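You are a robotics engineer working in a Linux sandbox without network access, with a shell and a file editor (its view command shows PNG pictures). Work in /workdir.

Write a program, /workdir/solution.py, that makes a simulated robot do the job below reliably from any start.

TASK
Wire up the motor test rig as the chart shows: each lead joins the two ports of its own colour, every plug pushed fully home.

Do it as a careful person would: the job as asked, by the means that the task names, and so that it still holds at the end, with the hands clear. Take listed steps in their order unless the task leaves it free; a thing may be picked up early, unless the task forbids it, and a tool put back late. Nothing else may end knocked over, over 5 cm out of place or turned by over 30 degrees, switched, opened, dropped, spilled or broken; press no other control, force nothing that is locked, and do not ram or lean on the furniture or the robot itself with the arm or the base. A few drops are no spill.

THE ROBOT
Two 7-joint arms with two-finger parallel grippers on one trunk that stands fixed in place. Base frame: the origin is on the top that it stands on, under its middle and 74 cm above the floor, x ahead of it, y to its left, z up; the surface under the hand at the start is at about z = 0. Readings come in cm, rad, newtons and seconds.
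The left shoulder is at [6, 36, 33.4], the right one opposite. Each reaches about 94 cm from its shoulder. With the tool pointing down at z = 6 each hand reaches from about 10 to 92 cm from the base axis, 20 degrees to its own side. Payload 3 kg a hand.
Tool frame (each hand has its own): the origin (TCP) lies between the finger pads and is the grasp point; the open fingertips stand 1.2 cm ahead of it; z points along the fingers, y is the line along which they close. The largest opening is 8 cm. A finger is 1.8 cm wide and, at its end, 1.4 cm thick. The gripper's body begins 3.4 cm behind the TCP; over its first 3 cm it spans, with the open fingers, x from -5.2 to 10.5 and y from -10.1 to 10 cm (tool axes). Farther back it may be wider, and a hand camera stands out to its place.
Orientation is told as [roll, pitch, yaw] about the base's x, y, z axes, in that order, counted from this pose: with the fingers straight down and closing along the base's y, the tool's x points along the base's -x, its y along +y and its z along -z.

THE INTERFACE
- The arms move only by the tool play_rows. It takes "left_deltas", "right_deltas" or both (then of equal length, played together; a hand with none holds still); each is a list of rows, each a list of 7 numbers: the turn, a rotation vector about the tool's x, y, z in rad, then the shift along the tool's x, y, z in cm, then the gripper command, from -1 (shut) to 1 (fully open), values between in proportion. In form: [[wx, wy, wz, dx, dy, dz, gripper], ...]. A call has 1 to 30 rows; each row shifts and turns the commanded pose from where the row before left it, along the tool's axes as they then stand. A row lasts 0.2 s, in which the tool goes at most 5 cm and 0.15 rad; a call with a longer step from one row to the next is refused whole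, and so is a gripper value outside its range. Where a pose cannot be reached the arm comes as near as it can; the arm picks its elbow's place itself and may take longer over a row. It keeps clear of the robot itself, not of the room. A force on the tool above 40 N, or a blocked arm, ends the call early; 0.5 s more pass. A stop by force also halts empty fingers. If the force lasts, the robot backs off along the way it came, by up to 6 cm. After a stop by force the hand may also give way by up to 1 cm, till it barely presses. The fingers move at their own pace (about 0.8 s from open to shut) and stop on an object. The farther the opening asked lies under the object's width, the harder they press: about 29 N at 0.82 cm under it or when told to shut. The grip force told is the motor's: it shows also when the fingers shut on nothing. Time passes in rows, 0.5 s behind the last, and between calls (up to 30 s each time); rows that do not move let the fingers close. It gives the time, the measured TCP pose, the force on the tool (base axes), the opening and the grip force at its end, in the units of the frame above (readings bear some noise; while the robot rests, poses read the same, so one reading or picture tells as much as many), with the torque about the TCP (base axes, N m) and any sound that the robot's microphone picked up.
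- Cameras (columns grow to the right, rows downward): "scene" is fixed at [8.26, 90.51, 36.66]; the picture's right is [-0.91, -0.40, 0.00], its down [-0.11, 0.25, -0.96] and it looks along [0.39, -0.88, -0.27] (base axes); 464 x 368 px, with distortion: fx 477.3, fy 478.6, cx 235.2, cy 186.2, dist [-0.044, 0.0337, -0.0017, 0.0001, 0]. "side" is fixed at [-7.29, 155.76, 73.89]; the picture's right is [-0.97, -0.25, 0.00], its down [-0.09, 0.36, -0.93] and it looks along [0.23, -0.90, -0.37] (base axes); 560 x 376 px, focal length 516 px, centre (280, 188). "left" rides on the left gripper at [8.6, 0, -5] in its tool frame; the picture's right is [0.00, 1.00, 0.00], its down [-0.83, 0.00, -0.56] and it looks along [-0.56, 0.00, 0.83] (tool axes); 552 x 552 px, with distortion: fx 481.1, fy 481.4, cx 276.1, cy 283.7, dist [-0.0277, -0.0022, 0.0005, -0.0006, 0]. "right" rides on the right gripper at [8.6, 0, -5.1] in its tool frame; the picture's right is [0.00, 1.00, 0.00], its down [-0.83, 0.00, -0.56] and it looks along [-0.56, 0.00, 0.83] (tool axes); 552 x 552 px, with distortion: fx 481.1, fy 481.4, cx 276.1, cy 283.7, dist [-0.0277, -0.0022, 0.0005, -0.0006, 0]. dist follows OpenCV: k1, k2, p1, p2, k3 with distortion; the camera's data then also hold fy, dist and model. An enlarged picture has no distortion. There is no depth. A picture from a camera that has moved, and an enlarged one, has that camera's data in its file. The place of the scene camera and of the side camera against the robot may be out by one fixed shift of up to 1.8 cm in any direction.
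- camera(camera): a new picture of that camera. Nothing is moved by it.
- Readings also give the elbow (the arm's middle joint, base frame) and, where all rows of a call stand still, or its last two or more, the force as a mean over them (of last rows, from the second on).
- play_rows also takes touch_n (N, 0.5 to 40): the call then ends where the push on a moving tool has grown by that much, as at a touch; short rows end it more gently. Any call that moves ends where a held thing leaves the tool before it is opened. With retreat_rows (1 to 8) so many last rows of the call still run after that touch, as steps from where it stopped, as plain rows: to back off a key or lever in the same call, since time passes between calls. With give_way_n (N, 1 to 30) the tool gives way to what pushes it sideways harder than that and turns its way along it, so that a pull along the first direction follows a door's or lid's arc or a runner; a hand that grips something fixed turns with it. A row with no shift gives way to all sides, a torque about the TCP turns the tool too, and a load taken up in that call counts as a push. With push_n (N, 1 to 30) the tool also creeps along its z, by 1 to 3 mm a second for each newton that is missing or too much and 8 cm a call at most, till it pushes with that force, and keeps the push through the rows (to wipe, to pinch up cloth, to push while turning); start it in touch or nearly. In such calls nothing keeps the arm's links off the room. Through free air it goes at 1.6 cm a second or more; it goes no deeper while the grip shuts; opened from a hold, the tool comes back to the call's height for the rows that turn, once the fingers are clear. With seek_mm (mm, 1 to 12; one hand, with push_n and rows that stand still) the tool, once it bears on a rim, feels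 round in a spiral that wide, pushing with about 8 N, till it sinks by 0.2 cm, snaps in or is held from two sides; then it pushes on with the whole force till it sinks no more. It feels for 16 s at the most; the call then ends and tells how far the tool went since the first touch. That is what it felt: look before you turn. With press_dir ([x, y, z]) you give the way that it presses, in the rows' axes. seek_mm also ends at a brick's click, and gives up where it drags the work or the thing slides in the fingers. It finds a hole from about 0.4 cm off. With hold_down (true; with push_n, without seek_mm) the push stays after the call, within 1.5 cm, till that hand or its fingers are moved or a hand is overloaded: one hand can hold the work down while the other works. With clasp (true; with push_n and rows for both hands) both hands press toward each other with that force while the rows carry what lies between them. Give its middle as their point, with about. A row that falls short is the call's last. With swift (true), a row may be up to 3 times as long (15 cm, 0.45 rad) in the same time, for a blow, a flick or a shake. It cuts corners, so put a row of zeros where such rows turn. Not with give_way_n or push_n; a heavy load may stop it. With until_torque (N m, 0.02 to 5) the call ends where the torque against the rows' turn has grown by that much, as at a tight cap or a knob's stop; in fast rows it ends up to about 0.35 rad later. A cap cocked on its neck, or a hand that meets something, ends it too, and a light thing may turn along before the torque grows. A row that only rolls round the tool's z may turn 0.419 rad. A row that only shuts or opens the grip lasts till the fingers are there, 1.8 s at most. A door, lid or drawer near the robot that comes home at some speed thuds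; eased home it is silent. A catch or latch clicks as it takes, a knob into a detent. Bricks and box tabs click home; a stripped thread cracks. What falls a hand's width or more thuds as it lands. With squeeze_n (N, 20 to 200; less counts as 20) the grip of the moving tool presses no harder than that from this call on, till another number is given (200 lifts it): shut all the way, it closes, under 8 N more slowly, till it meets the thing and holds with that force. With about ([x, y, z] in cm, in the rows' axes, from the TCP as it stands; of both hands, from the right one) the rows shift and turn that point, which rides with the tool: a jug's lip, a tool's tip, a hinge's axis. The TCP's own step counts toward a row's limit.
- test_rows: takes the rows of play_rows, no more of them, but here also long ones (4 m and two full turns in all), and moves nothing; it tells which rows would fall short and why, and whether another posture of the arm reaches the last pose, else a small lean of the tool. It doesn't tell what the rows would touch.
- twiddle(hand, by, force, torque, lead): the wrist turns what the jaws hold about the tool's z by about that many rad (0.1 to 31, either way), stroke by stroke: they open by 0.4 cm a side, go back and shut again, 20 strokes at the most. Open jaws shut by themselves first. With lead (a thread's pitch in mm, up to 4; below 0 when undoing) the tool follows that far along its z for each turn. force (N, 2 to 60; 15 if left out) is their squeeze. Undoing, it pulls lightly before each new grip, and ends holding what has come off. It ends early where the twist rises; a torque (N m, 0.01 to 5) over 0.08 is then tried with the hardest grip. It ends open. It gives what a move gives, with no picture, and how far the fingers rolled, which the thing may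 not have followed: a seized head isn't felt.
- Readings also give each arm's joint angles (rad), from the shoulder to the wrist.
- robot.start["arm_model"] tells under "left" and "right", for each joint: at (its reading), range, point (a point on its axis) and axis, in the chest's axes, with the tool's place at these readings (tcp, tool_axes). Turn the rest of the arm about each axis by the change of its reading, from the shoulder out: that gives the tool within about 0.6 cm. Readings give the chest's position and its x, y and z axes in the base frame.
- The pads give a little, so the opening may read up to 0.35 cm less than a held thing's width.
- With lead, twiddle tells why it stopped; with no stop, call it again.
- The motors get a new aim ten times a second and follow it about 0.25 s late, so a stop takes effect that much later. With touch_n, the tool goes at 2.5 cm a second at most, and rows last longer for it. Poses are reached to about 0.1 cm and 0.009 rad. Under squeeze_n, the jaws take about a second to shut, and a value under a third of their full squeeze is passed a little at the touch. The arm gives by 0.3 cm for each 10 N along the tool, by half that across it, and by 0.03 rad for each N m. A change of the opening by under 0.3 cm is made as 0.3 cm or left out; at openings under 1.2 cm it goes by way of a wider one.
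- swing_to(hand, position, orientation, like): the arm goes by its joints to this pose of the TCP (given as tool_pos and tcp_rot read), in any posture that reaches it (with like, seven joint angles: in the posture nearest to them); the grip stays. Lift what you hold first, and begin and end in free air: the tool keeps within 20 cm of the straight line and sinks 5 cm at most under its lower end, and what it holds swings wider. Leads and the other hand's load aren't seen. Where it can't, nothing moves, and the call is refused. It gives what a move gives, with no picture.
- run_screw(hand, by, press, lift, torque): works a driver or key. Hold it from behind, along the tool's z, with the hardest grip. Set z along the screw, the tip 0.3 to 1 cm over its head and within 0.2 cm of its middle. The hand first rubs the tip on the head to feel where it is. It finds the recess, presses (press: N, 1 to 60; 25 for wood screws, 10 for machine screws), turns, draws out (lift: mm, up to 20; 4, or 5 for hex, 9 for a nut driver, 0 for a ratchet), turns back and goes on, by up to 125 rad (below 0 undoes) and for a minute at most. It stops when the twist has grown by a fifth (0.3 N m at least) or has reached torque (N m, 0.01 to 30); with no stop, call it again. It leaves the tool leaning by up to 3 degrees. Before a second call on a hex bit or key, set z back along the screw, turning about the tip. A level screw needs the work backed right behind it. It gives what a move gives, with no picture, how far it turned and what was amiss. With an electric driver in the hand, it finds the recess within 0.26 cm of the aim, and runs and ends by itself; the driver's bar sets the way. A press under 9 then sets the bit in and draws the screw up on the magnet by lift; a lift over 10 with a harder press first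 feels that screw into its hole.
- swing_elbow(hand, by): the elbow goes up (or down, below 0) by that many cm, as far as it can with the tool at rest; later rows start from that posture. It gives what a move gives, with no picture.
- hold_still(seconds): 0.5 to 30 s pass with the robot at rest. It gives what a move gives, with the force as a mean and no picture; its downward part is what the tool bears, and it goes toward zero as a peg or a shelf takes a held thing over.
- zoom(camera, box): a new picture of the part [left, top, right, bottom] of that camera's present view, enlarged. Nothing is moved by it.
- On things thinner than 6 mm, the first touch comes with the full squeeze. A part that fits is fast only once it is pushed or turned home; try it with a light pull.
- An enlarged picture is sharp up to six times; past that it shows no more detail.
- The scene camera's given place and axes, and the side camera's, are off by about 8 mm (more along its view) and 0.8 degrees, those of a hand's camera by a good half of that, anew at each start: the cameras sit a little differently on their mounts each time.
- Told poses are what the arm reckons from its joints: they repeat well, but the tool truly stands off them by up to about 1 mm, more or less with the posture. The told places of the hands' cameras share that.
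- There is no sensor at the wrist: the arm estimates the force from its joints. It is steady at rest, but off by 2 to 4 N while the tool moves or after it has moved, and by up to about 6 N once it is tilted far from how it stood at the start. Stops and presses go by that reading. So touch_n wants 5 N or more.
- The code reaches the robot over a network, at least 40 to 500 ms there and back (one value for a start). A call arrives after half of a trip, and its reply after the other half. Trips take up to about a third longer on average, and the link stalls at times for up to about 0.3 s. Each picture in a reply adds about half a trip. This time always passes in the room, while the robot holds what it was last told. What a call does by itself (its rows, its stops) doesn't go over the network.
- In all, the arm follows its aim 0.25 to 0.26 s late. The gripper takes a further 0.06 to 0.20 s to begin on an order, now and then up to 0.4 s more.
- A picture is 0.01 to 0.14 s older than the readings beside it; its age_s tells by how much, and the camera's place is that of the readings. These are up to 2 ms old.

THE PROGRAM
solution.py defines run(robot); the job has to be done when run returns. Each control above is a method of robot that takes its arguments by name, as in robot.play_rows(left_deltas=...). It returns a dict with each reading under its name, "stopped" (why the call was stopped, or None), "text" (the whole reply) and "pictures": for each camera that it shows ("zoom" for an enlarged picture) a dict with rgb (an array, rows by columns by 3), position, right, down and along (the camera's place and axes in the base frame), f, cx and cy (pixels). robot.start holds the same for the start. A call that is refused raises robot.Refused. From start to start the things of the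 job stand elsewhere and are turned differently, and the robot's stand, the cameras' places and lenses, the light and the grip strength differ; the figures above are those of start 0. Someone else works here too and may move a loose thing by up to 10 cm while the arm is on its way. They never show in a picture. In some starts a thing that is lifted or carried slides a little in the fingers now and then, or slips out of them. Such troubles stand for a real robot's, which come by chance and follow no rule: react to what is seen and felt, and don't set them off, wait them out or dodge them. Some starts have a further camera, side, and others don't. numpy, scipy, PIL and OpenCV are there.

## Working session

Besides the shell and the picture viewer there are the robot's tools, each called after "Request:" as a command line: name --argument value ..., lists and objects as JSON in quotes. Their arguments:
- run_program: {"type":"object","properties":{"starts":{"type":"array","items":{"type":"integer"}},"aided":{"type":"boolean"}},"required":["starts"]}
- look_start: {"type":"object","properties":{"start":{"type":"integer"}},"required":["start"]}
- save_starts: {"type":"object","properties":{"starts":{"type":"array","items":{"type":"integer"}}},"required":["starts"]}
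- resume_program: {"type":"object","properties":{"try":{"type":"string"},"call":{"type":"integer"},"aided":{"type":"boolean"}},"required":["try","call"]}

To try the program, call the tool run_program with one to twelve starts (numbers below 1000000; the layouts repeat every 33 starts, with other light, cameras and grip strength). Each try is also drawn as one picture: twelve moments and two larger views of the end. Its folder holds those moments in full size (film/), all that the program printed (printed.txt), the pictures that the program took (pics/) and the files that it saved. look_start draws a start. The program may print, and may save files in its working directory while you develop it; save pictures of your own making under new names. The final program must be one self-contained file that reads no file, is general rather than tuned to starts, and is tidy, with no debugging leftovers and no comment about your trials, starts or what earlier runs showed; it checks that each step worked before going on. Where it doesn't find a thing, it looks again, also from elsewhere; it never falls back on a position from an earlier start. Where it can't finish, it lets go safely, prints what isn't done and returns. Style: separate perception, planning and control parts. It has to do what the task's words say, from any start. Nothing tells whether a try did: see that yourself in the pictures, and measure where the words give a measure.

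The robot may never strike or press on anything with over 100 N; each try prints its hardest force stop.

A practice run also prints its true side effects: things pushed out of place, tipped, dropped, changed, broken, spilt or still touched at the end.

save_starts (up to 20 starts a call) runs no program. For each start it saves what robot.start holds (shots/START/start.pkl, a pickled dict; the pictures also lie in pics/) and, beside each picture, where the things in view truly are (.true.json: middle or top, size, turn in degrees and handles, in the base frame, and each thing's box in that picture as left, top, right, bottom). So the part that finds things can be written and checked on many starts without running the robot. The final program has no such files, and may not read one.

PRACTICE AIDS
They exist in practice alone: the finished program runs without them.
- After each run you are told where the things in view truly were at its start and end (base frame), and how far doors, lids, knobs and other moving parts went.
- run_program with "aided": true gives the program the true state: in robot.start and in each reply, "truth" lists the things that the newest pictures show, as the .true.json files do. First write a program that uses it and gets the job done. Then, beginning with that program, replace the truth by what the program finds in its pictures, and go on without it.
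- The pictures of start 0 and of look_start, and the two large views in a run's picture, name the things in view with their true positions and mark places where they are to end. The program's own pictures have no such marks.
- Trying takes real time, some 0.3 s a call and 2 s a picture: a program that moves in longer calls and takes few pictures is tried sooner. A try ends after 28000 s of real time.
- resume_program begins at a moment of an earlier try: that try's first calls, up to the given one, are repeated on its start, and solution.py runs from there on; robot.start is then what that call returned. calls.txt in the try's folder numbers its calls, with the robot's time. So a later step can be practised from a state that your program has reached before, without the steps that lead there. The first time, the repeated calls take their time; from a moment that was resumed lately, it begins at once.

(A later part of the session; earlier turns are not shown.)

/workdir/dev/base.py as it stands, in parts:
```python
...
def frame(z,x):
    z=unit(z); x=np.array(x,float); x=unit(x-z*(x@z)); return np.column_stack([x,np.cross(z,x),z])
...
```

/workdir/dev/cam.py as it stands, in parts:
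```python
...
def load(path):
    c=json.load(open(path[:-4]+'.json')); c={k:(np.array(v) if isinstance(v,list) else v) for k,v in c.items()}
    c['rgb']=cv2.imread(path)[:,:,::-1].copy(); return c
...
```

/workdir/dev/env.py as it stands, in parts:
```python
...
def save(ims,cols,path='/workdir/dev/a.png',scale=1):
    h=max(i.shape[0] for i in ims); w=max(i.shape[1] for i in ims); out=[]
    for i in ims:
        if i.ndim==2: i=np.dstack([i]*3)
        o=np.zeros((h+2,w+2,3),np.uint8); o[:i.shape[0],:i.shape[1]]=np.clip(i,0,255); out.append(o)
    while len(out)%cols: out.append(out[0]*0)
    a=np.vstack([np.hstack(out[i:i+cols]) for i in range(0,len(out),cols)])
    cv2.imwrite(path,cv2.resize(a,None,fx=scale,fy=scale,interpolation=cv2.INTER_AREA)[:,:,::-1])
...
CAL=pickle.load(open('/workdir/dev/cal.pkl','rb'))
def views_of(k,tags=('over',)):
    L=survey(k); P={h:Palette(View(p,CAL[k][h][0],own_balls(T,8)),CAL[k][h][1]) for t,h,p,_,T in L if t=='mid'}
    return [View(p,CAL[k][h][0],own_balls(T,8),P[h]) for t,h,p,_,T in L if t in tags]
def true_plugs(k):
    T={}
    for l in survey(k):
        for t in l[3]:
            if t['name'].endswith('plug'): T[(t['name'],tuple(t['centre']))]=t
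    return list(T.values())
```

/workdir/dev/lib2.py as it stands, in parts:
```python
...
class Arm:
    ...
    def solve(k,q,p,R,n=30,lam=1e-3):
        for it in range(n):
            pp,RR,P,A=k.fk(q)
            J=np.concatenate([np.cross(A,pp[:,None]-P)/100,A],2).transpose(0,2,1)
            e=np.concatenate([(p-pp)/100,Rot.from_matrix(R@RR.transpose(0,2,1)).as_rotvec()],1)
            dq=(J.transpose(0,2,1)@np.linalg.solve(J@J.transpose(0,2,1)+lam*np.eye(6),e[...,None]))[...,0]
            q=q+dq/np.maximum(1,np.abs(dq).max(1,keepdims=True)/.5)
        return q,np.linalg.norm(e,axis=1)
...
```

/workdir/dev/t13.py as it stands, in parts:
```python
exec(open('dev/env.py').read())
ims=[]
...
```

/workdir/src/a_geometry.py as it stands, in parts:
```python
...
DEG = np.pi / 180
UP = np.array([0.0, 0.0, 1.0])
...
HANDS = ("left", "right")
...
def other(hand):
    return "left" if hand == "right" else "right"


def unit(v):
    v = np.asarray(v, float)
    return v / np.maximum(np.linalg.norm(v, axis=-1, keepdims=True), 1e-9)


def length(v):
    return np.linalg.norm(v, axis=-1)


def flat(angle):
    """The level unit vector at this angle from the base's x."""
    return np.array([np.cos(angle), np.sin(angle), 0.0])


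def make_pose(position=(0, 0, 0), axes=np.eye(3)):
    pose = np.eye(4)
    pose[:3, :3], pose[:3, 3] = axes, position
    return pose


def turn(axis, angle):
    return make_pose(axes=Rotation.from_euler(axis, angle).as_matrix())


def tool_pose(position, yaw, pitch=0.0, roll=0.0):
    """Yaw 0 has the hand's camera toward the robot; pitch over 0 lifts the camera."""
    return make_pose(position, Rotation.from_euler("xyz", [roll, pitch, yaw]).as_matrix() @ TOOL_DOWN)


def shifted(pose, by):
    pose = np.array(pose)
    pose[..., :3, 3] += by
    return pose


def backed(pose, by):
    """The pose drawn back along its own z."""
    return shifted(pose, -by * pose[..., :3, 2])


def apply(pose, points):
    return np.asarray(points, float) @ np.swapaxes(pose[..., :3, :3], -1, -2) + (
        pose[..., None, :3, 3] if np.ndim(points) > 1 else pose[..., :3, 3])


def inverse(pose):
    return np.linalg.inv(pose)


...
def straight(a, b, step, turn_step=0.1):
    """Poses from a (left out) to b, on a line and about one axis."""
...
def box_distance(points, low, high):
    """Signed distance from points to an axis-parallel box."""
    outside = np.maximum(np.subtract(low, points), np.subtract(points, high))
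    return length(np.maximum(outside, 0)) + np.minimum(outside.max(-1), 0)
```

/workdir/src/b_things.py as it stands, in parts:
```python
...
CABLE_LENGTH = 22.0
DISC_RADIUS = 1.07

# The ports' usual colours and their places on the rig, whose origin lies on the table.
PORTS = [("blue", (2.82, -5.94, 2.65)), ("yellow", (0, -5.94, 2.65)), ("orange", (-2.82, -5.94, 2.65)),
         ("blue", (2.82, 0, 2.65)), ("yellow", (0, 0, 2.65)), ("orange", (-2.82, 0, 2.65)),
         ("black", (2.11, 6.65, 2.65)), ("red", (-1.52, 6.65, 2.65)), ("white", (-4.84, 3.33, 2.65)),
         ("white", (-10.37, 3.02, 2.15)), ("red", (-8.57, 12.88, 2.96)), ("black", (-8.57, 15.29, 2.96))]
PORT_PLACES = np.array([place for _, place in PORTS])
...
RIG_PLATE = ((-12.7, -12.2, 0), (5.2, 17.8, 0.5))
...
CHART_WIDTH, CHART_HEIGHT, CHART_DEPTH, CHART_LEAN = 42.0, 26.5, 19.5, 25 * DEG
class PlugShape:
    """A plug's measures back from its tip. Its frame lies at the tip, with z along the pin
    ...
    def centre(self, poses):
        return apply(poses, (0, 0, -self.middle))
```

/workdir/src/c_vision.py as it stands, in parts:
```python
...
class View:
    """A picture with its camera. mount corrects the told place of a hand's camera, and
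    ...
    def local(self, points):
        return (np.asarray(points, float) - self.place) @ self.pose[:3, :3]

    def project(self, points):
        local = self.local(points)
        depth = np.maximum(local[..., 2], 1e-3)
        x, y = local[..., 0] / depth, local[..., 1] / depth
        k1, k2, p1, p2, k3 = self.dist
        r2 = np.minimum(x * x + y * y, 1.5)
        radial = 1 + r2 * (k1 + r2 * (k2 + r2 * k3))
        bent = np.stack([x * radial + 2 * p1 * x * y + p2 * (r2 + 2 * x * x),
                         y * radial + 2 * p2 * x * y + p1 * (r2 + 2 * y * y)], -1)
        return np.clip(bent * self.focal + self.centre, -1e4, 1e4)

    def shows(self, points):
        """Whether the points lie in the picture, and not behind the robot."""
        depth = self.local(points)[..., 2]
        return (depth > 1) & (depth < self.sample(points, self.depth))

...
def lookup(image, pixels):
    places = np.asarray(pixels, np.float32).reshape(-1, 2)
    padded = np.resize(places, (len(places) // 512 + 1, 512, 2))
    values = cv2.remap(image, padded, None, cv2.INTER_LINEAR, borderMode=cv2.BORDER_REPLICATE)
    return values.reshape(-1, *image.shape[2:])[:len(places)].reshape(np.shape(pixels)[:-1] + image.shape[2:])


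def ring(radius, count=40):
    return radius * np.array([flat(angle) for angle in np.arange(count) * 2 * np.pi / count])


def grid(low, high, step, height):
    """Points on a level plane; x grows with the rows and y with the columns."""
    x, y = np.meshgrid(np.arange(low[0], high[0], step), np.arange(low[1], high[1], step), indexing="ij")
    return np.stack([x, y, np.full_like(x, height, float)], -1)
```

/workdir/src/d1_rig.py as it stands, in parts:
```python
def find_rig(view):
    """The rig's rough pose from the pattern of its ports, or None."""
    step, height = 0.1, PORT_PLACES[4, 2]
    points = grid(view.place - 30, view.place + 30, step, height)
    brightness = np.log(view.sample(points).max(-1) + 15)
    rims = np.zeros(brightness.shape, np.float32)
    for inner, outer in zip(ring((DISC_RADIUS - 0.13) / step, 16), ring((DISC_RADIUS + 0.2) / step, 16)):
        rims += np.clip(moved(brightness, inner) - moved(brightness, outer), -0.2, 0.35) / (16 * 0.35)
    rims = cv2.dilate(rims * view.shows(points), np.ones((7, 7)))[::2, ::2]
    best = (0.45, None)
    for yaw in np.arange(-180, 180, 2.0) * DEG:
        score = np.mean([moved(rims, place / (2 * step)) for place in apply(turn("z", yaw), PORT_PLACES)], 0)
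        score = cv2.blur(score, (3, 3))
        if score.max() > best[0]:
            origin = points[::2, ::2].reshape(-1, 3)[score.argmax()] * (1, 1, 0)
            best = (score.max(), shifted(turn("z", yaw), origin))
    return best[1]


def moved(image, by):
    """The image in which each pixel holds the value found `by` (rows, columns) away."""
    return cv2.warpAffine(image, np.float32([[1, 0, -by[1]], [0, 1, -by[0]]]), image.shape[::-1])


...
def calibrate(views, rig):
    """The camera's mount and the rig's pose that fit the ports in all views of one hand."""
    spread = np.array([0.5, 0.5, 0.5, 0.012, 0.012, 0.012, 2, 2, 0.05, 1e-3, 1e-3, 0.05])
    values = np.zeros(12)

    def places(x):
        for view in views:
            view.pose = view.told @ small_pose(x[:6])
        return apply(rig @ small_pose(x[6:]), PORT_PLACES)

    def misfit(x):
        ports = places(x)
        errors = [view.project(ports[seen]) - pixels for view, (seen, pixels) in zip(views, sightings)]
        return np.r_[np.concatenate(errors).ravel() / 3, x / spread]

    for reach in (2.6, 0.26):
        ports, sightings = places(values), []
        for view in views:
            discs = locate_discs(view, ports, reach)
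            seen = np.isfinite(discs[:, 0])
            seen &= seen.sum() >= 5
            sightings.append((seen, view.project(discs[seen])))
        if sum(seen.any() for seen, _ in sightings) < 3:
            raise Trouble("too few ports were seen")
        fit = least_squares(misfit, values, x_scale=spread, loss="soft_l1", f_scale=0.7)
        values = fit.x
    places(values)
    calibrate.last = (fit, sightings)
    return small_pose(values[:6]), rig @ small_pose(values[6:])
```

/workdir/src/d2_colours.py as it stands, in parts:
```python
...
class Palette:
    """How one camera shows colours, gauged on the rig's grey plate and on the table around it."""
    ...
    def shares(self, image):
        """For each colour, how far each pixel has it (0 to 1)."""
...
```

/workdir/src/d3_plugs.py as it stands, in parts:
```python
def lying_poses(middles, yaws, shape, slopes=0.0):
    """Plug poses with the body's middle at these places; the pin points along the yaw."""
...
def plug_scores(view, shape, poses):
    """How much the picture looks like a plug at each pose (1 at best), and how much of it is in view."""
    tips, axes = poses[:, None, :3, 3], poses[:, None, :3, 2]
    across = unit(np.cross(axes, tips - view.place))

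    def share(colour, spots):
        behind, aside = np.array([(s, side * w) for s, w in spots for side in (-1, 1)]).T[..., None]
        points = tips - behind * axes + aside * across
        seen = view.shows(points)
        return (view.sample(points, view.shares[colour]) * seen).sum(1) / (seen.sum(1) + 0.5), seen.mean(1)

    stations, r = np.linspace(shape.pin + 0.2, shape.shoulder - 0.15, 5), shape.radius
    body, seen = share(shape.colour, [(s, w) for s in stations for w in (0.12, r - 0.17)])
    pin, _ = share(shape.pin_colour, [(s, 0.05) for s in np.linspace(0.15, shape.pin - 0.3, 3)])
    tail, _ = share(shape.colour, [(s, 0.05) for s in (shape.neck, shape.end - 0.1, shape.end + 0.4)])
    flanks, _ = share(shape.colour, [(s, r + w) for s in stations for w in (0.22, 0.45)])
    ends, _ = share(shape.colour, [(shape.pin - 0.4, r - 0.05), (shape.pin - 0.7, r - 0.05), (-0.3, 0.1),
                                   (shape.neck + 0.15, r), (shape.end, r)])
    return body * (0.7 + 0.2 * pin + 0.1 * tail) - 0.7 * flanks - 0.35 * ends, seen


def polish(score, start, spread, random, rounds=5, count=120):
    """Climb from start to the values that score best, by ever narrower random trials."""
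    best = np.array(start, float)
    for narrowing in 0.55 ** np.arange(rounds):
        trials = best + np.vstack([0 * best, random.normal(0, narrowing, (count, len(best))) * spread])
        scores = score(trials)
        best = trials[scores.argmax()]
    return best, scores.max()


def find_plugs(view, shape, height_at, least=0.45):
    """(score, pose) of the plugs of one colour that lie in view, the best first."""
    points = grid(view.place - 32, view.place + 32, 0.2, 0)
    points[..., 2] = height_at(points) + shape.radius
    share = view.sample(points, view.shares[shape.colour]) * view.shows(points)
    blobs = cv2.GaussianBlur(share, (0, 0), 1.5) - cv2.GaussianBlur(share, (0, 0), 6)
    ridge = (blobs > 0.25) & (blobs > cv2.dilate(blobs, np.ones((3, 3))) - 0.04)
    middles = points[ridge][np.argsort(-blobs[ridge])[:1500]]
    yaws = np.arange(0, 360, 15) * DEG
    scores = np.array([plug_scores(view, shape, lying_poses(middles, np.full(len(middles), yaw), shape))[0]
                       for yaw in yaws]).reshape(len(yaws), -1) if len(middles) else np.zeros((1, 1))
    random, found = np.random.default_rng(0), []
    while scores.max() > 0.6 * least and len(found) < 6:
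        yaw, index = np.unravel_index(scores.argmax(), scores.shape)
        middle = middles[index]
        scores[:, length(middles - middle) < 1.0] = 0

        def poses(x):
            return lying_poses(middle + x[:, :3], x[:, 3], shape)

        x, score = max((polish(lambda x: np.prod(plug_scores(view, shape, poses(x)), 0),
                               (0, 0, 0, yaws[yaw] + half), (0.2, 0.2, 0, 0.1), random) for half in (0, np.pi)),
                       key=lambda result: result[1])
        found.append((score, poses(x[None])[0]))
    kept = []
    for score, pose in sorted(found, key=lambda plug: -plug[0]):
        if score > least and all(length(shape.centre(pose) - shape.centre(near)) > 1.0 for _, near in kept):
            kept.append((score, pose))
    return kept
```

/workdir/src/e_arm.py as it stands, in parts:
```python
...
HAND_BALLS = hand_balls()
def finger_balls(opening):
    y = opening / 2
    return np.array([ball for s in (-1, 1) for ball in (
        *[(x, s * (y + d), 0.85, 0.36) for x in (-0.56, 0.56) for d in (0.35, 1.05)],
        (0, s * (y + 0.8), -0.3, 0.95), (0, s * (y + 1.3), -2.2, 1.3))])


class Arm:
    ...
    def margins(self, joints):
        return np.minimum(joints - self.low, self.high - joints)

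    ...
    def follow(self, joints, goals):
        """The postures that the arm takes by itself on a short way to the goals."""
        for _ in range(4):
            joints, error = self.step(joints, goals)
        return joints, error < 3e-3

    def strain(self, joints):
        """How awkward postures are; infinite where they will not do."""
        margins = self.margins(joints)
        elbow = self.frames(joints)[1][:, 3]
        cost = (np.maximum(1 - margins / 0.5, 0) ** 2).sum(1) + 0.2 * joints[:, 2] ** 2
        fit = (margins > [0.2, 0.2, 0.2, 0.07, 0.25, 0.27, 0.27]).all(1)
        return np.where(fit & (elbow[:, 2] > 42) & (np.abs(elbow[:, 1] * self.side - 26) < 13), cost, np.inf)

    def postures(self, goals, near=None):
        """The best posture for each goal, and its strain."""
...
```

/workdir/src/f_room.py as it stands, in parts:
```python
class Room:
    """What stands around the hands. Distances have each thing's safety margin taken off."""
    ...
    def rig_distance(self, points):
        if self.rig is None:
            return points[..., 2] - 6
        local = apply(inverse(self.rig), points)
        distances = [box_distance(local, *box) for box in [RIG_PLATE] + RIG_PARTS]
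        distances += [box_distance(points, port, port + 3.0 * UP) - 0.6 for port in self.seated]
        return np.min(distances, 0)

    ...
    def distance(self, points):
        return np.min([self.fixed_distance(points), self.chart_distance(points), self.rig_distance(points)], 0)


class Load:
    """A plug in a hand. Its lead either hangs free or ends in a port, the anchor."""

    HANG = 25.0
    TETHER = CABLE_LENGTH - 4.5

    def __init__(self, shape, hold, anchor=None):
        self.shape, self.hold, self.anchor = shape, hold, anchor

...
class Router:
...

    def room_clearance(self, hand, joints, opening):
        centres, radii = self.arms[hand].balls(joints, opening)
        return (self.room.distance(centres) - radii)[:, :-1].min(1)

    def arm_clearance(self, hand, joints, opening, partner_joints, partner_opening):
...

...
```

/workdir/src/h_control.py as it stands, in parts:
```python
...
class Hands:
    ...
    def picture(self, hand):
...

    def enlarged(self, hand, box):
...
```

```bash
cd /workdir; python3 - <<'E'
s=open('src/d1_rig.py').read()
a=s.index("    best = (0.45, None)"); b=s.index("def moved(")
s=s[:a]+'''    score, pose = best_placing(rims, points[::2, ::2], PORT_PLACES, np.ones(len(PORTS)), np.arange(-180, 180, 2))
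    return pose if score > 0.45 else None


def find_chart(floor):
    """The pose of the chart's foot, where the bare table ends in a straight edge, or None."""
    half = CHART_WIDTH / 2
    edge, beyond = np.linspace(1 - half, half - 1, 20), [s * (half + d) for s in (-1, 1) for d in (1, 2, 3, 4)]
    spots = [(-0.5, y, 0) for y in edge] + [(0.5, y, 0) for y in edge] + [(0.7, y, 0) for y in beyond]
    weights = np.r_[np.ones(20), -np.ones(20), np.ones(8)]
    bare = cv2.blur((2 * floor.shares["table"] - 1) * floor.seen, (2, 2))[::2, ::2]
    score, pose = best_placing(bare, floor.points[::2, ::2], spots, weights, np.arange(-30, 31))
    return pose if score > 0.55 else None


def best_placing(image, points, spots, weights, degrees):
    """The score and the pose on the table at which the spots meet the image's highest weighted mean."""
    step, best = points[1, 0, 0] - points[0, 0, 0], (-np.inf, None)
    for pose in (turn("z", yaw * DEG) for yaw in degrees):
        score = sum(w * moved(image, spot / step) for w, spot in zip(weights, apply(pose, spots))) / len(weights)
        score = cv2.blur(score, (2, 2))
        if score.max() > best[0]:
            best = (score.max(), shifted(pose, points.reshape(-1, 3)[score.argmax()] * (1, 1, 0)))
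    return best


'''+s[b:]
s=s.replace("    calibrate.last = (fit, sightings)\n","")
open('src/d1_rig.py','w').write(s)

s=open('src/d2_colours.py').read()
s+='''

class Floor:
    """A map of the colours on the table, as they were last seen."""

    STEP = 0.2

    def __init__(self):
        self.points = grid((-6, -54), (70, 50), self.STEP, 0.2)
        self.seen = np.zeros(self.points.shape[:2], np.float32)
        self.shares = {name: 0 * self.seen for name in ("table", *COLOURS)}

    def take_in(self, view):
        shown = view.shows(self.points)
        self.seen[shown] = 1
        for name, share in self.shares.items():
            share[shown] = view.sample(self.points[shown], view.shares[name])

    def sample(self, points, image):
        return lookup(image, (points - self.points[0, 0])[..., 1::-1] / self.STEP)
'''
open('src/d2_colours.py','w').write(s)
s=open('src/b_things.py').read()
s=s.replace("DISC_RADIUS = 1.07\n",'DISC_RADIUS = 1.07\nCOLOURS = ("orange", "blue", "yellow", "red", "black", "white")\n')
open('src/b_things.py','w').write(s)

s=open('src/d3_plugs.py').read()
s=s.replace("body * (0.7 + 0.2 * pin + 0.1 * tail)","body * (0.55 + 0.3 * pin + 0.15 * tail)")
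s=s.replace("def find_plugs(view, shape, height_at, least=0.45):","def find_plugs(view, shape, room, least=0.5):")
s=s.replace('''    points[..., 2] = height_at(points) + shape.radius
''','''    points[..., 2] = room.floor_height(points) + shape.radius
''')
s=s.replace('''    middles = points[ridge][np.argsort(-blobs[ridge])[:1500]]
''','''    middles = points[ridge][np.argsort(-blobs[ridge])]
    middles = middles[room.in_sight(middles, view.place)][:1000]
''')
s+='''

def outline(view, pose, rings, spacing=0.08):
    """Points (in the plug's frame) on the outline of a round part, with the outline's outward normals."""
    points = np.concatenate([ring(radius, 32) - behind * UP for behind, radius in rings])
    pixels = view.project(apply(pose, points))
    hull = cv2.convexHull(np.float32(pixels), returnPoints=False)[:, 0]
    hull = np.r_[hull, hull[0]]
    sides = np.diff(pixels[hull], axis=0)
    way = np.r_[0, np.cumsum(length(sides))]
    marks = np.arange(0, way[-1], spacing * view.scale(pose[:3, 3]))
    normals = unit(sides[np.searchsorted(way, marks, "right") - 1, ::-1] * (1, -1))
    return np.column_stack([np.interp(marks, way, points[hull, i]) for i in range(3)]), normals


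def edge_terms(view, shape, pose, reach):
    """For points on the plug's outline: how a small move of the plug shifts them outward, their normals,
    and how far out the picture has the edge (cm; NaN where it has none)."""
    parts = [(shape.colour, [(shape.pin, shape.radius), (shape.shoulder, shape.radius), (shape.neck, 0.25)], 1e3)]
    if not shape.keyed:
        parts.append((shape.pin_colour, [(0.05, 0.13), (0.2, 0.2), (shape.pin, 0.2)], shape.pin - 0.35))
    scale, offsets, rows = view.scale(shape.centre(pose)), np.linspace(-1, 1, 41) * (reach + 0.06), []
    for colour, rings, limit in parts:
        points, normals = outline(view, pose, rings)
        used = view.shows(apply(pose, points)) & (-points[:, 2] < limit) & (-points[:, 2] < shape.neck - 0.05)
        points, normals = points[used], normals[used]
        pixels = view.project(apply(pose, points))
        share = lookup(view.shares[colour], pixels[:, None] + normals[:, None] * offsets[:, None] * scale)
        sums = np.cumsum(share - 0.5, 1)
        width = max(int(0.11 / (offsets[1] - offsets[0])), 3)
        padded = np.pad(sums, ((0, 0), (width, width)), "edge")
        steps = (2 * sums - padded[:, :-2 * width] - padded[:, 2 * width:]) / width
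        at = np.clip((steps - 0.2 * np.abs(offsets) / reach).argmax(1), 1, len(offsets) - 2)
        before, peak, after = (np.take_along_axis(steps, at[:, None] + d, 1)[:, 0] for d in (-1, 0, 1))
        fraction = np.clip((before - after) / np.minimum(2 * (before + after - 2 * peak), -1e-6), -0.5, 0.5)
        found = np.where(peak > 0.35, offsets[at] + (fraction + 0.5) * (offsets[1] - offsets[0]), np.nan)
        moves = [view.project(apply(pose @ shape.nudge(0.01 * axis), points)) - pixels for axis in np.eye(5)]
        rows.append(((np.array(moves) * normals).sum(-1).T / (0.01 * scale), normals, found))
    return [np.concatenate(column) for column in zip(*rows)]


def fit_plug(views, doubts, shape, guess, spread):
    """Lay the plug's outline on the pictures. doubts tells by how much each view may be shifted (cm), and
    spread by how much the guess may be off (as in PlugShape.nudge). Gives the pose and, for each view,
    the share of the outline that fits."""
    values = np.zeros(5 + 3 * len(views))
    spread = np.r_[spread, np.ravel([(doubt, doubt, 0.03) for doubt in doubts])]
    for reach in (0.45, 0.35, 0.22, 0.15, 0.12):
        terms, misses = [], []
        for i, view in enumerate(views):
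            slide = values[5 + 3 * i:7 + 3 * i] @ view.pose[:3, :2].T
            moves, normals, found = edge_terms(view, shape, shifted(guess @ shape.nudge(values[:5]), slide), reach)
            terms.append(np.pad(moves, ((0, 0), (0, 3 * len(views)))))
            terms[-1][:, 5 + 3 * i:8 + 3 * i] = np.column_stack([normals, np.ones(len(normals))])
            misses.append(found - values[7 + 3 * i])
        valid = np.isfinite(np.concatenate(misses))
        all_terms, all_misses = np.concatenate(terms)[valid], np.concatenate(misses)[valid]
        change = np.zeros(len(values))
        for noise in reach * np.array([1, 0.5, 0.3, 0.2, 0.15]):
            weights = 1 / (0.05 ** 2 * (1 + ((all_misses - all_terms @ change) / noise) ** 2))
            change = np.linalg.solve(all_terms.T * weights @ all_terms + np.diag(spread ** -2.0),
                                     all_terms.T * weights @ all_misses - values / spread ** 2)
        values += change
    fits = [np.sum(np.abs(miss - term @ change) < 0.045) / (len(miss) + 10) for term, miss in zip(terms, misses)]
    return guess @ shape.nudge(values[:5]), fits
'''
open('src/d3_plugs.py','w').write(s)
s=open('src/b_things.py').read()
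s+='''
    def nudge(self, values):
        """A shift along the plug's x, y and z with a turn about x and y through the body's middle."""
        middle = make_pose((0, 0, -self.middle))
        return middle @ make_pose(values[:3], Rotation.from_rotvec([*values[3:], 0]).as_matrix()) @ inverse(middle)
'''
open('src/b_things.py','w').write(s)
s=open('src/c_vision.py').read()
s=s.replace('''    def project(self''','''    def scale(self, point):
        """Pixels to the cm at the point."""
        return self.focal[0] / max(self.local(point)[2], 1)

    def project(self''')
open('src/c_vision.py','w').write(s)
s=open('src/f_room.py').read()
s=s.replace('''self.rig_distance(points)], 0)
''','''self.rig_distance(points)], 0)

    def floor_height(self, points):
        """The height of the table or of the rig's plate under the points."""
        return RIG_PLATE[1][2] * (box_distance(apply(inverse(self.rig), points) * (1, 1, 0), *RIG_PLATE) < 0.02)

    def in_sight(self, points, eye):
        """Whether nothing stands on the points or between them and the eye."""
        rays = unit(eye - points)
        return np.min([self.distance(points + d * rays) for d in np.arange(0, 5, 0.7)], 0) > -0.1
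''')
open('src/f_room.py','w').write(s)
s=open('dev/env.py').read()
s+='''
def room_of(k,V=None):
    room=Room(); room.rig=CAL[k]['left'][1]; F=Floor()
    for v in (V or views_of(k))[::-1]: F.take_in(v)
    room.chart=find_chart(F); return room,F
def draw_plug(im,v,sh,pose,S=1,col=(255,0,255)):
    for rings in ([(sh.pin,sh.radius),(sh.shoulder,sh.radius),(sh.neck,.25)],[(0.05,.13),(.2,.2),(sh.pin,.2)]):
        p,_=outline(v,pose,rings); u=(v.project(apply(pose,p))+.5)*S-.5
        for x in u: cv2.circle(im,np.round(x).astype(int).tolist(),0,col,-1)
'''
open('dev/env.py','w').write(s)
E
cat > dev/t14.py <<'E'
exec(open('dev/env.py').read())
ims=[];E=[];SC=[];FS=[];ch=[]
for k in range(int(sys.argv[1]),33,2):
    TP=true_plugs(k); V=views_of(k); t0=time.time(); room,Fl=room_of(k,V)
    im=np.dstack([Fl.shares['table']*200]*3)
    if room.chart is not None:
        u=(apply(room.chart,[(0,-21,0),(0,21,0)])-Fl.points[0,0])[:,1::-1]/.2; cv2.line(im,*u.astype(int).tolist(),(255,0,0),3)
    ch.append(im[170:,60:])
    for col in COLOURS:
        sh=PlugShape(col); F=[]
        for v in V:
            for s,p in find_plugs(v,sh,room): F.append((s,p,v))
        F.sort(key=lambda f:-f[0]); K=[]
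        for s,p,v in F:
            if all(length(sh.centre(p)-sh.centre(q))>1.5 for _,q,_ in K): K.append((s,p,v))
        T=[t for t in TP if t['name']==col+' plug']
        for i,(s,p0,v) in enumerate(K):
            p,fits=fit_plug([v],[1e-3],sh,p0,(.01,.4,.4,.15,.005))
            c=apply(p,(0,0,-sh.end/2)); d=[(length((c-t['centre'])[:2]),t) for t in T]; d=min(d,key=lambda x:x[0]) if d else None
            bad=i>=2 and s>.6 or i<2 and s<.65
            if i<2 and d and len(T)==2:
                E.append((c-d[1]['centre'])[:2]); bad|=d[0]>.35
            (SC if i<2 else FS).append((s,fits[0]))
            if bad:
                print(k,col,i,round(s,2),c,d and round(d[0],1),fits); u=v.project(c).astype(int); im=cv2.resize(v.image,None,fx=3,fy=3); draw_plug(im,v,sh,p,3); ims.append(np.pad(im,((100,100),(100,100),(0,0)))[3*u[1]:3*u[1]+200,3*u[0]:3*u[0]+200])
        if len(K)<2: print(k,col,'only',len(K))
E=np.array(E);print(time.time()-t0,E.mean(0),E.std(0),np.abs(E).max(0))
print(np.percentile(SC,[0,5,50],axis=0).T,len(FS),np.percentile(FS,[50,100],axis=0).T)
pickle.dump((ims,ch),open(f'/tmp/ims{sys.argv[1]}.pkl','wb'))
E
export OMP_NUM_THREADS=1; python3 dev/t14.py 0 > /tmp/o0 2>&1 & python3 dev/t14.py 1 > /tmp/o1 2>&1; wait; tail -n 14 /tmp/o0 /tmp/o1; python3 - <<'E'
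exec(open('/workdir/dev/env.py').read())
a,b=(pickle.load(open(f'/tmp/ims{i}.pkl','rb')) for i in(0,1))
save(a[1]+b[1],6,'/workdir/dev/b.png',.45); save((a[0]+b[0])[:18],6)
E
```

```text
==> /tmp/o0 <==
6 white 0 0.63 [ 0.13 10.79  0.6 ] None [np.float64(0.8316831683168316)]
6 white 1 0.62 [4.37 9.53 0.6 ] None [np.float64(0.81)]
22 orange 2 0.62 [ 17.55 -19.63   0.55] 2.0 [np.float64(0.4094488188976378)]
26 orange 2 0.6 [ 16.9  -14.2    0.55] 1.8 [np.float64(0.41732283464566927)]
3.9479448795318604 [ 0.01 -0.01] [0.1  0.11] [0.29 0.26]
[[0.62 0.79 0.9 ]
 [0.56 0.67 0.79]] 14 [[0.55 0.62]
 [0.54 0.67]]

==> /tmp/o1 <==
13 yellow 1 0.82 [ 45.68 -16.08   0.55] 0.6 [np.float64(0.7063492063492064)]
23 red 0 0.87 [39.8  24.95  0.55] 0.4 [np.float64(0.6377952755905512)]
23 black 0 0.9 [36.29 25.38  0.55] 0.4 [np.float64(0.7165354330708661)]
25 blue 0 0.87 [ 39.72 -28.43   0.55] 0.5 [np.float64(0.6761904761904762)]
31 orange 1 0.8 [ 10.88 -11.14   0.55] 0.8 [np.float64(0.6984126984126984)]
4.331339597702026 [ 0.02 -0.  ] [0.1  0.15] [0.31 0.84]
[[0.69 0.77 0.88]
 [0.5  0.64 0.76]] 16 [[0.54 0.6 ]
 [0.55 0.66]]
```

View /workdir/dev/a.png

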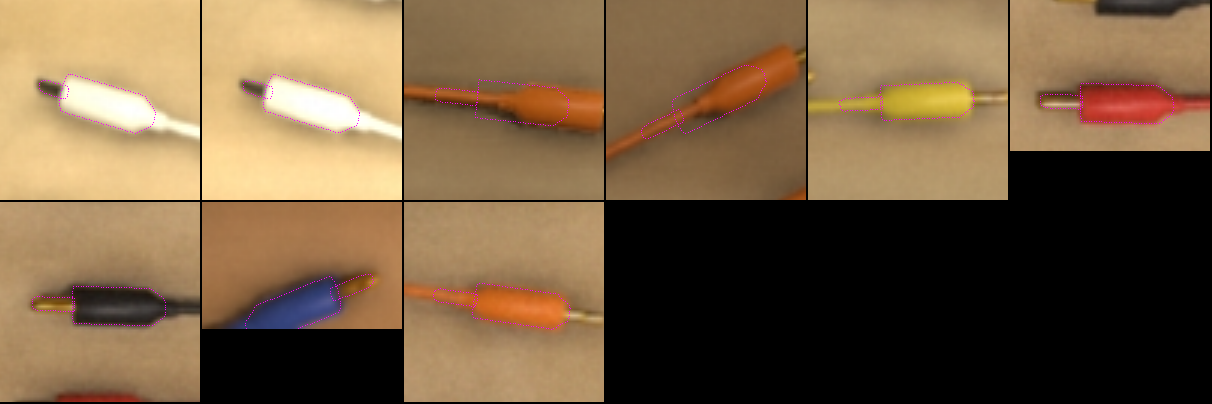

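View /workdir/dev/b.png

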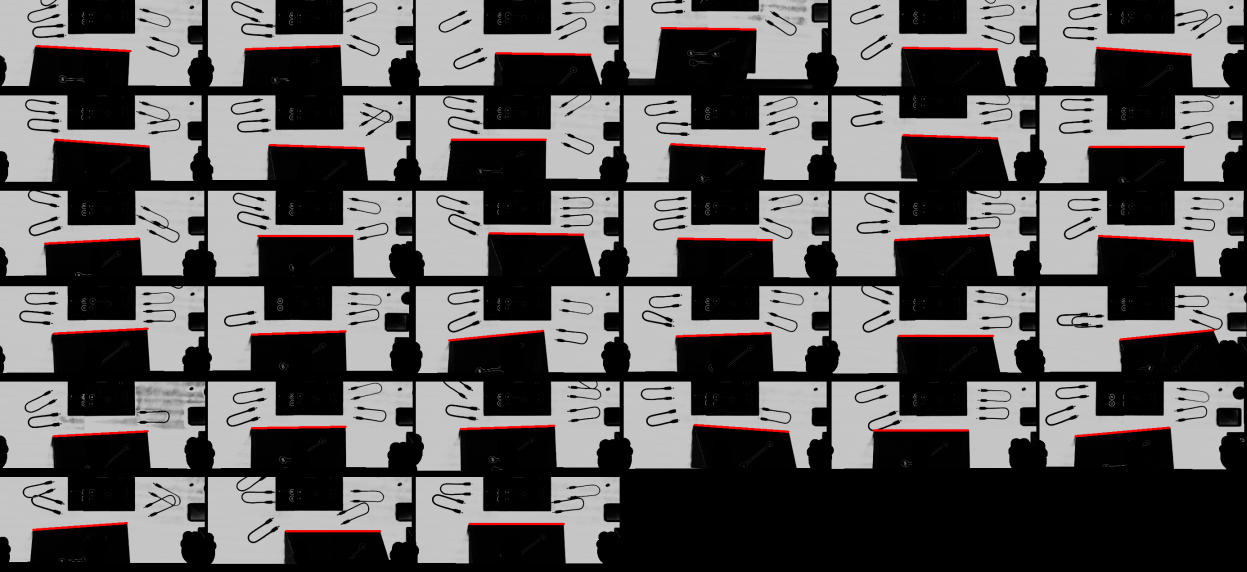

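```bash
cd /workdir; python3 - <<'E'
s=open('src/d3_plugs.py').read()
a=s.index("    def share(colour, spots):"); b=s.index("def polish(")
s=s[:a]+'''    def share(colour, stations, widths, peak=False):
        aside = np.array([side * w for w in widths for side in (-1, 1)])[:, None]
        points = (tips - np.reshape(stations, (-1, 1)) * axes)[:, :, None] + aside * across[:, None]
        seen = view.shows(points)
        values = view.sample(points, view.shares[colour]) * seen
        if peak:
            return values.max(2).mean(1)
        return values.sum((1, 2)) / (seen.sum((1, 2)) + 0.5)

    colour, r = shape.colour, shape.radius
    stations = np.linspace(shape.pin + 0.2, shape.shoulder - 0.15, 5)
    body = share(colour, stations, (0.12, r - 0.17))
    pin = share(shape.pin_colour, np.linspace(0.15, shape.pin - 0.3, 3), (0.1,), peak=True)
    cable = share(colour, shape.end + np.array([0.1, 0.8, 1.2]), (0.08, 0.3), peak=True)
    flanks = share(colour, stations, (r + 0.22, r + 0.45))
    ends = share(colour, (shape.pin - 0.7, shape.pin - 0.4, shape.neck + 0.15, shape.end), (r,))
    ahead = share(colour, (-0.4, -0.8), (0.08, 0.3), peak=True)
    score = body * (0.62 + 0.2 * pin + 0.18 * cable) - 0.7 * flanks - 0.35 * ends - 0.12 * ahead
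    return score, view.shows(tips - stations[:, None] * axes).mean(1)


'''+s[b:]
open('src/d3_plugs.py','w').write(s)

s=open('src/f_room.py').read()
s=s.replace('''    def room_clearance(self, hand, joints, opening):
        centres, radii = self.arms[hand].balls(joints, opening)
        return (self.room.distance(centres) - radii)[:, :-1].min(1)
''','''    def room_clearance(self, hand, joints, opening, fingers=True):
        centres, radii = self.arms[hand].balls(joints, opening)
        return (self.room.distance(centres) - radii)[:, 0 if fingers else len(finger_balls(0)):-1].min(1)
''')
open('src/f_room.py','w').write(s)
E
cat > src/g_plans.py <<'E'
CAMERA = make_pose((8.6, 0, -5), np.column_stack([(0, 1, 0), unit((-0.83, 0, -0.56)), unit((-0.56, 0, 0.83))]))
STRAIGHT_DOWN = 34 * DEG        # the tool's pitch at which its camera looks straight down
FINGERTIP = 1.2
HOVER = 5.0
PICK_OPENING, TAKE_OPENING, RELEASE_OPENING = 2.0, 4.0, 1.7


def viewing_pose(target, distance, yaw, pitch):
    pose = tool_pose((0, 0, 0), yaw, pitch)
    camera = pose @ CAMERA
    return shifted(pose, target - distance * camera[:3, 2] - camera[:3, 3])


def rest_pose(side):
    return tool_pose((37, side * 36, 29), -side * 90 * DEG)


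def inline_hold(shape, depth):
    """A plug that points along the fingers, which reach so deep over its body."""
    return make_pose((0, 0, FINGERTIP + shape.shoulder - depth))


def seated_pose(rig, port, shape):
    """A plug that is home in the port, its blade along the rig's y."""
    return rig @ make_pose(PORT_PLACES[port] - shape.pin * UP, np.array([(0, 1, 0), (1, 0, 0), (0, 0, -1)]))


class Planner(Router):
    """Chooses grasps, meetings of the hands, and ways to the ports."""

    def __init__(self, start, room, floor):
        super().__init__(start, room)
        self.floor = floor
        self.rests = {hand: arm.postures(rest_pose(arm.side)[None])[0][0] for hand, arm in self.arms.items()}

    def approaches(self, hand, poses, opening, back=0.0, near=None):
        """For each pose: the posture there, the posture drawn back from it, and their cost."""
        arm = self.arms[hand]
        joints, cost = arm.postures(poses, near)
        hover, reached = arm.follow(joints, backed(poses, back))
        room = np.minimum(self.room_clearance(hand, joints, opening, False), self.room_clearance(hand, hover, opening))
        cost = cost + arm.strain(hover) + 0.3 * np.maximum(2 - room, 0)
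        return joints, hover, np.where(reached & (room > 0.3), cost, np.inf)

    def clear_of_partner(self, hand, joints, opening, partner=None):
        partner = self.rests[other(hand)] if partner is None else partner
        return self.arm_clearance(hand, joints, opening, partner[None], 8) > 2.5

    def finger_clearance(self, poses, opening):
        balls = finger_balls(opening)
        return (self.room.distance(apply(poses, balls[:, :3])) - balls[:, 3]).min(-1)

    # --- picking up --------------------------------------------------------------------------------

    def pinch(self, point, yaw, pitch, opening):
        """The tool's pose that has the point as deep between the pads as the room allows, or None."""
        poses = np.array([backed(tool_pose(point, yaw, pitch), depth) for depth in np.arange(0.5, 1.05, 0.04)])
        free = self.finger_clearance(poses, opening) > 0.12
        return poses[free.argmax()] if free.any() else None

    def pin_grasp(self, shape, plug, flip, pitch):
        point = apply(plug, (0, 0, 1.12 - shape.pin))
        return self.pinch(point, np.arctan2(plug[1, 2], plug[0, 2]) + flip, pitch, PICK_OPENING)

    def clutter(self, tool, opening, shape, plug):
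        """How much of the strip that the fingers sweep is covered by leads, the plug itself aside."""
        points = apply(tool, grid((-1, -opening / 2 - 1.5), (1.01, opening / 2 + 1.5), 0.2, 1).reshape(-1, 3))
        local = apply(inverse(plug), points)
        width = np.where((-local[:, 2] > shape.pin - 0.3) & (-local[:, 2] < shape.end), shape.radius, 0.2)
        points = points[(np.abs(local[:, 1]) > width + 0.25) | (local[:, 2] > 0.3)]
        on_table = self.room.floor_height(points) == 0
        return sum(self.floor.sample(points, self.floor.shares[colour]) * (on_table | (colour in Palette.HUES))
                   for colour in COLOURS).mean()

    def picks(self, shape, plug):
        """(cost, hand, (flip, pitch), tool pose, hover posture) of the grasps by the pin, the best first."""
        ways = [(flip, pitch * DEG) for flip in (0, np.pi) for pitch in (-8, 0, 8)]
        grasps = [(way, pose) for way in ways if (pose := self.pin_grasp(shape, plug, *way)) is not None]
        picks = []
        for hand in HANDS if grasps else ():
            joints, hover, cost = self.approaches(hand, np.array([pose for _, pose in grasps]), PICK_OPENING, HOVER)
            cost[~self.clear_of_partner(hand, joints, PICK_OPENING)] = np.inf
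            for (way, pose), posture, price in zip(grasps, hover, cost):
                price += 2 * abs(way[1]) + 0.4 * (way[0] > 0) + 30 * self.clutter(pose, PICK_OPENING, shape, plug)
                picks.append((price, hand, way, pose, posture))
        return sorted((pick for pick in picks if np.isfinite(pick[0])), key=lambda pick: pick[0])

    # --- plugging in -------------------------------------------------------------------------------

    def insertions(self, hand, seat, hold, rolls):
        """(cost, roll, tool pose, hover posture) of the ways to push a held plug home, the best first."""
        poses = np.array([seat @ turn("z", roll) @ inverse(hold) for roll in rolls])
        fingers = self.finger_clearance(poses, RELEASE_OPENING)
        rolls, poses, fingers = (np.array(column)[fingers > 0.1] for column in (rolls, poses, fingers))
        if not len(poses):
            return []
        joints, hover, cost = self.approaches(hand, poses, RELEASE_OPENING, HOVER)
        cost[~self.clear_of_partner(hand, joints, RELEASE_OPENING)] = np.inf
        cost += np.maximum(0.5 - fingers, 0) + 0.3 * poses[:, 0, 0]
        return sorted((way for way in zip(cost, rolls, poses, hover) if np.isfinite(way[0])), key=lambda way: way[0])

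    # --- handing over ------------------------------------------------------------------------------

    def meetings(self, giver, load, grip, rolls, near):
        """(cost, giver's posture, roll, taker's hover posture) for passing a plug on, the best first.

        The taker comes along the plug from behind, with the cable hanging out between its fingers."""
        taker, side, count = other(giver), self.arms[giver].side, 30000
        takes = np.array([turn("z", roll) @ inverse(grip) for roll in rolls])
        apart = np.array([self.hand_gap(load.hold @ take) for take in takes])
        choice = self.random.integers(len(takes), size=count)
        plugs = np.tile(np.eye(4), (count, 1, 1))
        plugs[:, :3, :3] = Rotation.random(count, random_state=self.random).as_matrix()
        if load.anchor is None:
            ends = self.random.uniform((22, -28, Load.HANG), (42, 28, Load.HANG + 4), (count, 3))
            cable = np.tile(-UP, (count, 1))
            cost = 0.03 * length(ends - near) + 0.25 * np.maximum(6 - self.room.rig_distance(ends * (1, 1, 0)), 0)
        else:
            ends = load.anchor + self.random.uniform((-13, -13, 6), (13, 13, 15), (count, 3))
            cable = unit(unit(load.anchor + 3 * UP - ends) - 0.5 * UP)
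            span = length(ends + 2 * -plugs[:, :3, 2] - load.anchor - 5 * UP)
            cost = np.where(span < 14, 0.15 * np.abs(span - 11) + 0.03 * length(ends - near), np.inf)
        plugs[:, :3, 3] = ends + load.shape.end * plugs[:, :3, 2]
        gives, takes = plugs @ inverse(load.hold), plugs @ takes[choice]
        askew = np.abs(np.sum(unit(np.cross(plugs[:, :3, 2], cable)) * takes[:, :3, 0], 1))
        alongside = np.sum(plugs[:, :3, 2] * cable, 1)
        cost = (cost + 2 * askew + 0.5 * (np.sum(takes[:, :3, 0] * cable, 1) > 0) + 1.5 * np.maximum(alongside - 0.5, 0)
                + side * (gives[:, 1, 2] - takes[:, 1, 2]) + 0.6 * np.maximum(2 - apart[choice], 0))
        fit = ((askew < 0.6) & (apart[choice] > 0.8) & (gives[:, 2, 2] < -0.35) & (takes[:, 2, 2] < -0.3)
               & (side * gives[:, 1, 2] < 0) & (side * takes[:, 1, 2] > 0) & np.isfinite(cost))
        best = np.flatnonzero(fit)[np.argsort(cost[fit])[:90]]
        if not len(best):
            return []
        giving, _, giving_cost = self.approaches(giver, gives[best], PICK_OPENING, HOVER)
        taking, hover, taking_cost = self.approaches(taker, takes[best], TAKE_OPENING, HOVER)
        cost = cost[best] + giving_cost + taking_cost
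        cost[self.arm_clearance(taker, taking, TAKE_OPENING, giving, PICK_OPENING) < 0.3] = np.inf
        return sorted((way for way in zip(cost, giving, np.array(rolls)[choice[best]], hover) if np.isfinite(way[0])),
                      key=lambda way: way[0])

    @staticmethod
    def hand_gap(taker):
        """The gap between the hands, fingers against fingers aside; taker is a pose in the giver's frame."""
        giving, taking = (np.vstack([finger_balls(o), HAND_BALLS]) for o in (PICK_OPENING, TAKE_OPENING))
        gaps = length(giving[:, None, :3] - apply(taker, taking[:, :3])) - giving[:, 3:] - taking[:, 3]
        fingers = len(finger_balls(0))
        gaps[:fingers, :fingers] = np.inf
        return gaps.min()

    # --- laying the free end down ------------------------------------------------------------------

    def lay_downs(self, hand, shape, port, tool, hover):
        """(cost, first posture, poses) of ways to the port on which the lead's free plug comes to lie
        on a bare patch, its pin pointing away; the best first."""
        arm, ways = self.arms[hand], []
        busy = sum(share for colour, share in self.floor.shares.items() if colour not in ("table", shape.colour))
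        for angle in np.arange(0, 360, 10) * DEG:
            out = flat(angle)
            patch = port * (1, 1, 0) + apply(turn("z", angle), grid((12, -3), (23, 3.01), 0.25, 0).reshape(-1, 3))
            heights = self.room.floor_height(patch)
            if self.room.distance(patch + 1.5 * UP).min() < 0.9:
                continue
            cost = (40 * np.mean(self.floor.sample(patch, busy) * (heights == 0)) + 3 * heights.mean()
                    + 3 * np.mean(1 - self.floor.sample(patch, self.floor.seen)))
            ways.append((cost, angle, [shifted(tool, r * out + z * UP) for r, z in LAYING_WAY]))
        for cost, angle, poses in sorted(ways, key=lambda way: way[0]):
            middle = port * (1, 1, 0) + 18 * flat(angle)
            middle[2] = self.room.floor_height(middle) + shape.radius
            joints, free = hover[None], bool(self.picks(shape, lying_poses(middle, [angle], shape)[0]))
            for pose in np.concatenate([straight(b, a, 4) for a, b in zip(poses, poses[1:])][::-1]):
                joints, reached = arm.follow(joints, pose)
                free = (free and reached[0] and arm.margins(joints).min() > 0.1
                        and self.room_clearance(hand, joints, 1)[0] > 0.5 and self.clear_of_partner(hand, joints, 1)[0])
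            if free:
                yield joints[0], poses


# How far out from the port and how high over its seat the hand goes to lay the free plug down.
LAYING_WAY = ((20, 18), (20, 9), (13, 5), (0, HOVER))
E
cat > src/h2_eyes.py <<'E'
class Eyes:
    """The hands' cameras, with what is known of their mounts and colours."""

    def __init__(self, hands, arms):
        self.hands, self.arms = hands, arms
        self.mounts = {hand: np.eye(4) for hand in HANDS}
        self.palettes = dict.fromkeys(HANDS)

    def view(self, hand, picture=None, open_fingers=False):
        """A picture as a View; open_fingers leaves the hand's own fingers unmasked."""
        partner = other(hand)
        centres, radii = self.arms[partner].balls(self.hands.joints(partner)[None], self.hands.width(partner))
        fingers = finger_balls(self.hands.width(hand))[:0 if open_fingers else None]
        balls = (np.vstack([centres[0], apply(self.hands.pose(hand), fingers[:, :3])]), np.r_[radii, fingers[:, 3] + 0.1])
        return View(picture or self.hands.picture(hand), self.mounts[hand], balls, self.palettes[hand])

    def close_view(self, hand, point, size, **options):
        """An enlarged picture of a region `size` wide around the point."""
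        lens = self.hands.lens(hand)
        half = np.clip(lens.scale(point, self.mounts[hand]) * size / 2, 46, 270)
        return self.view(hand, self.hands.enlarged(hand, box), **options)
E
echo
```

```text
(no output)
```

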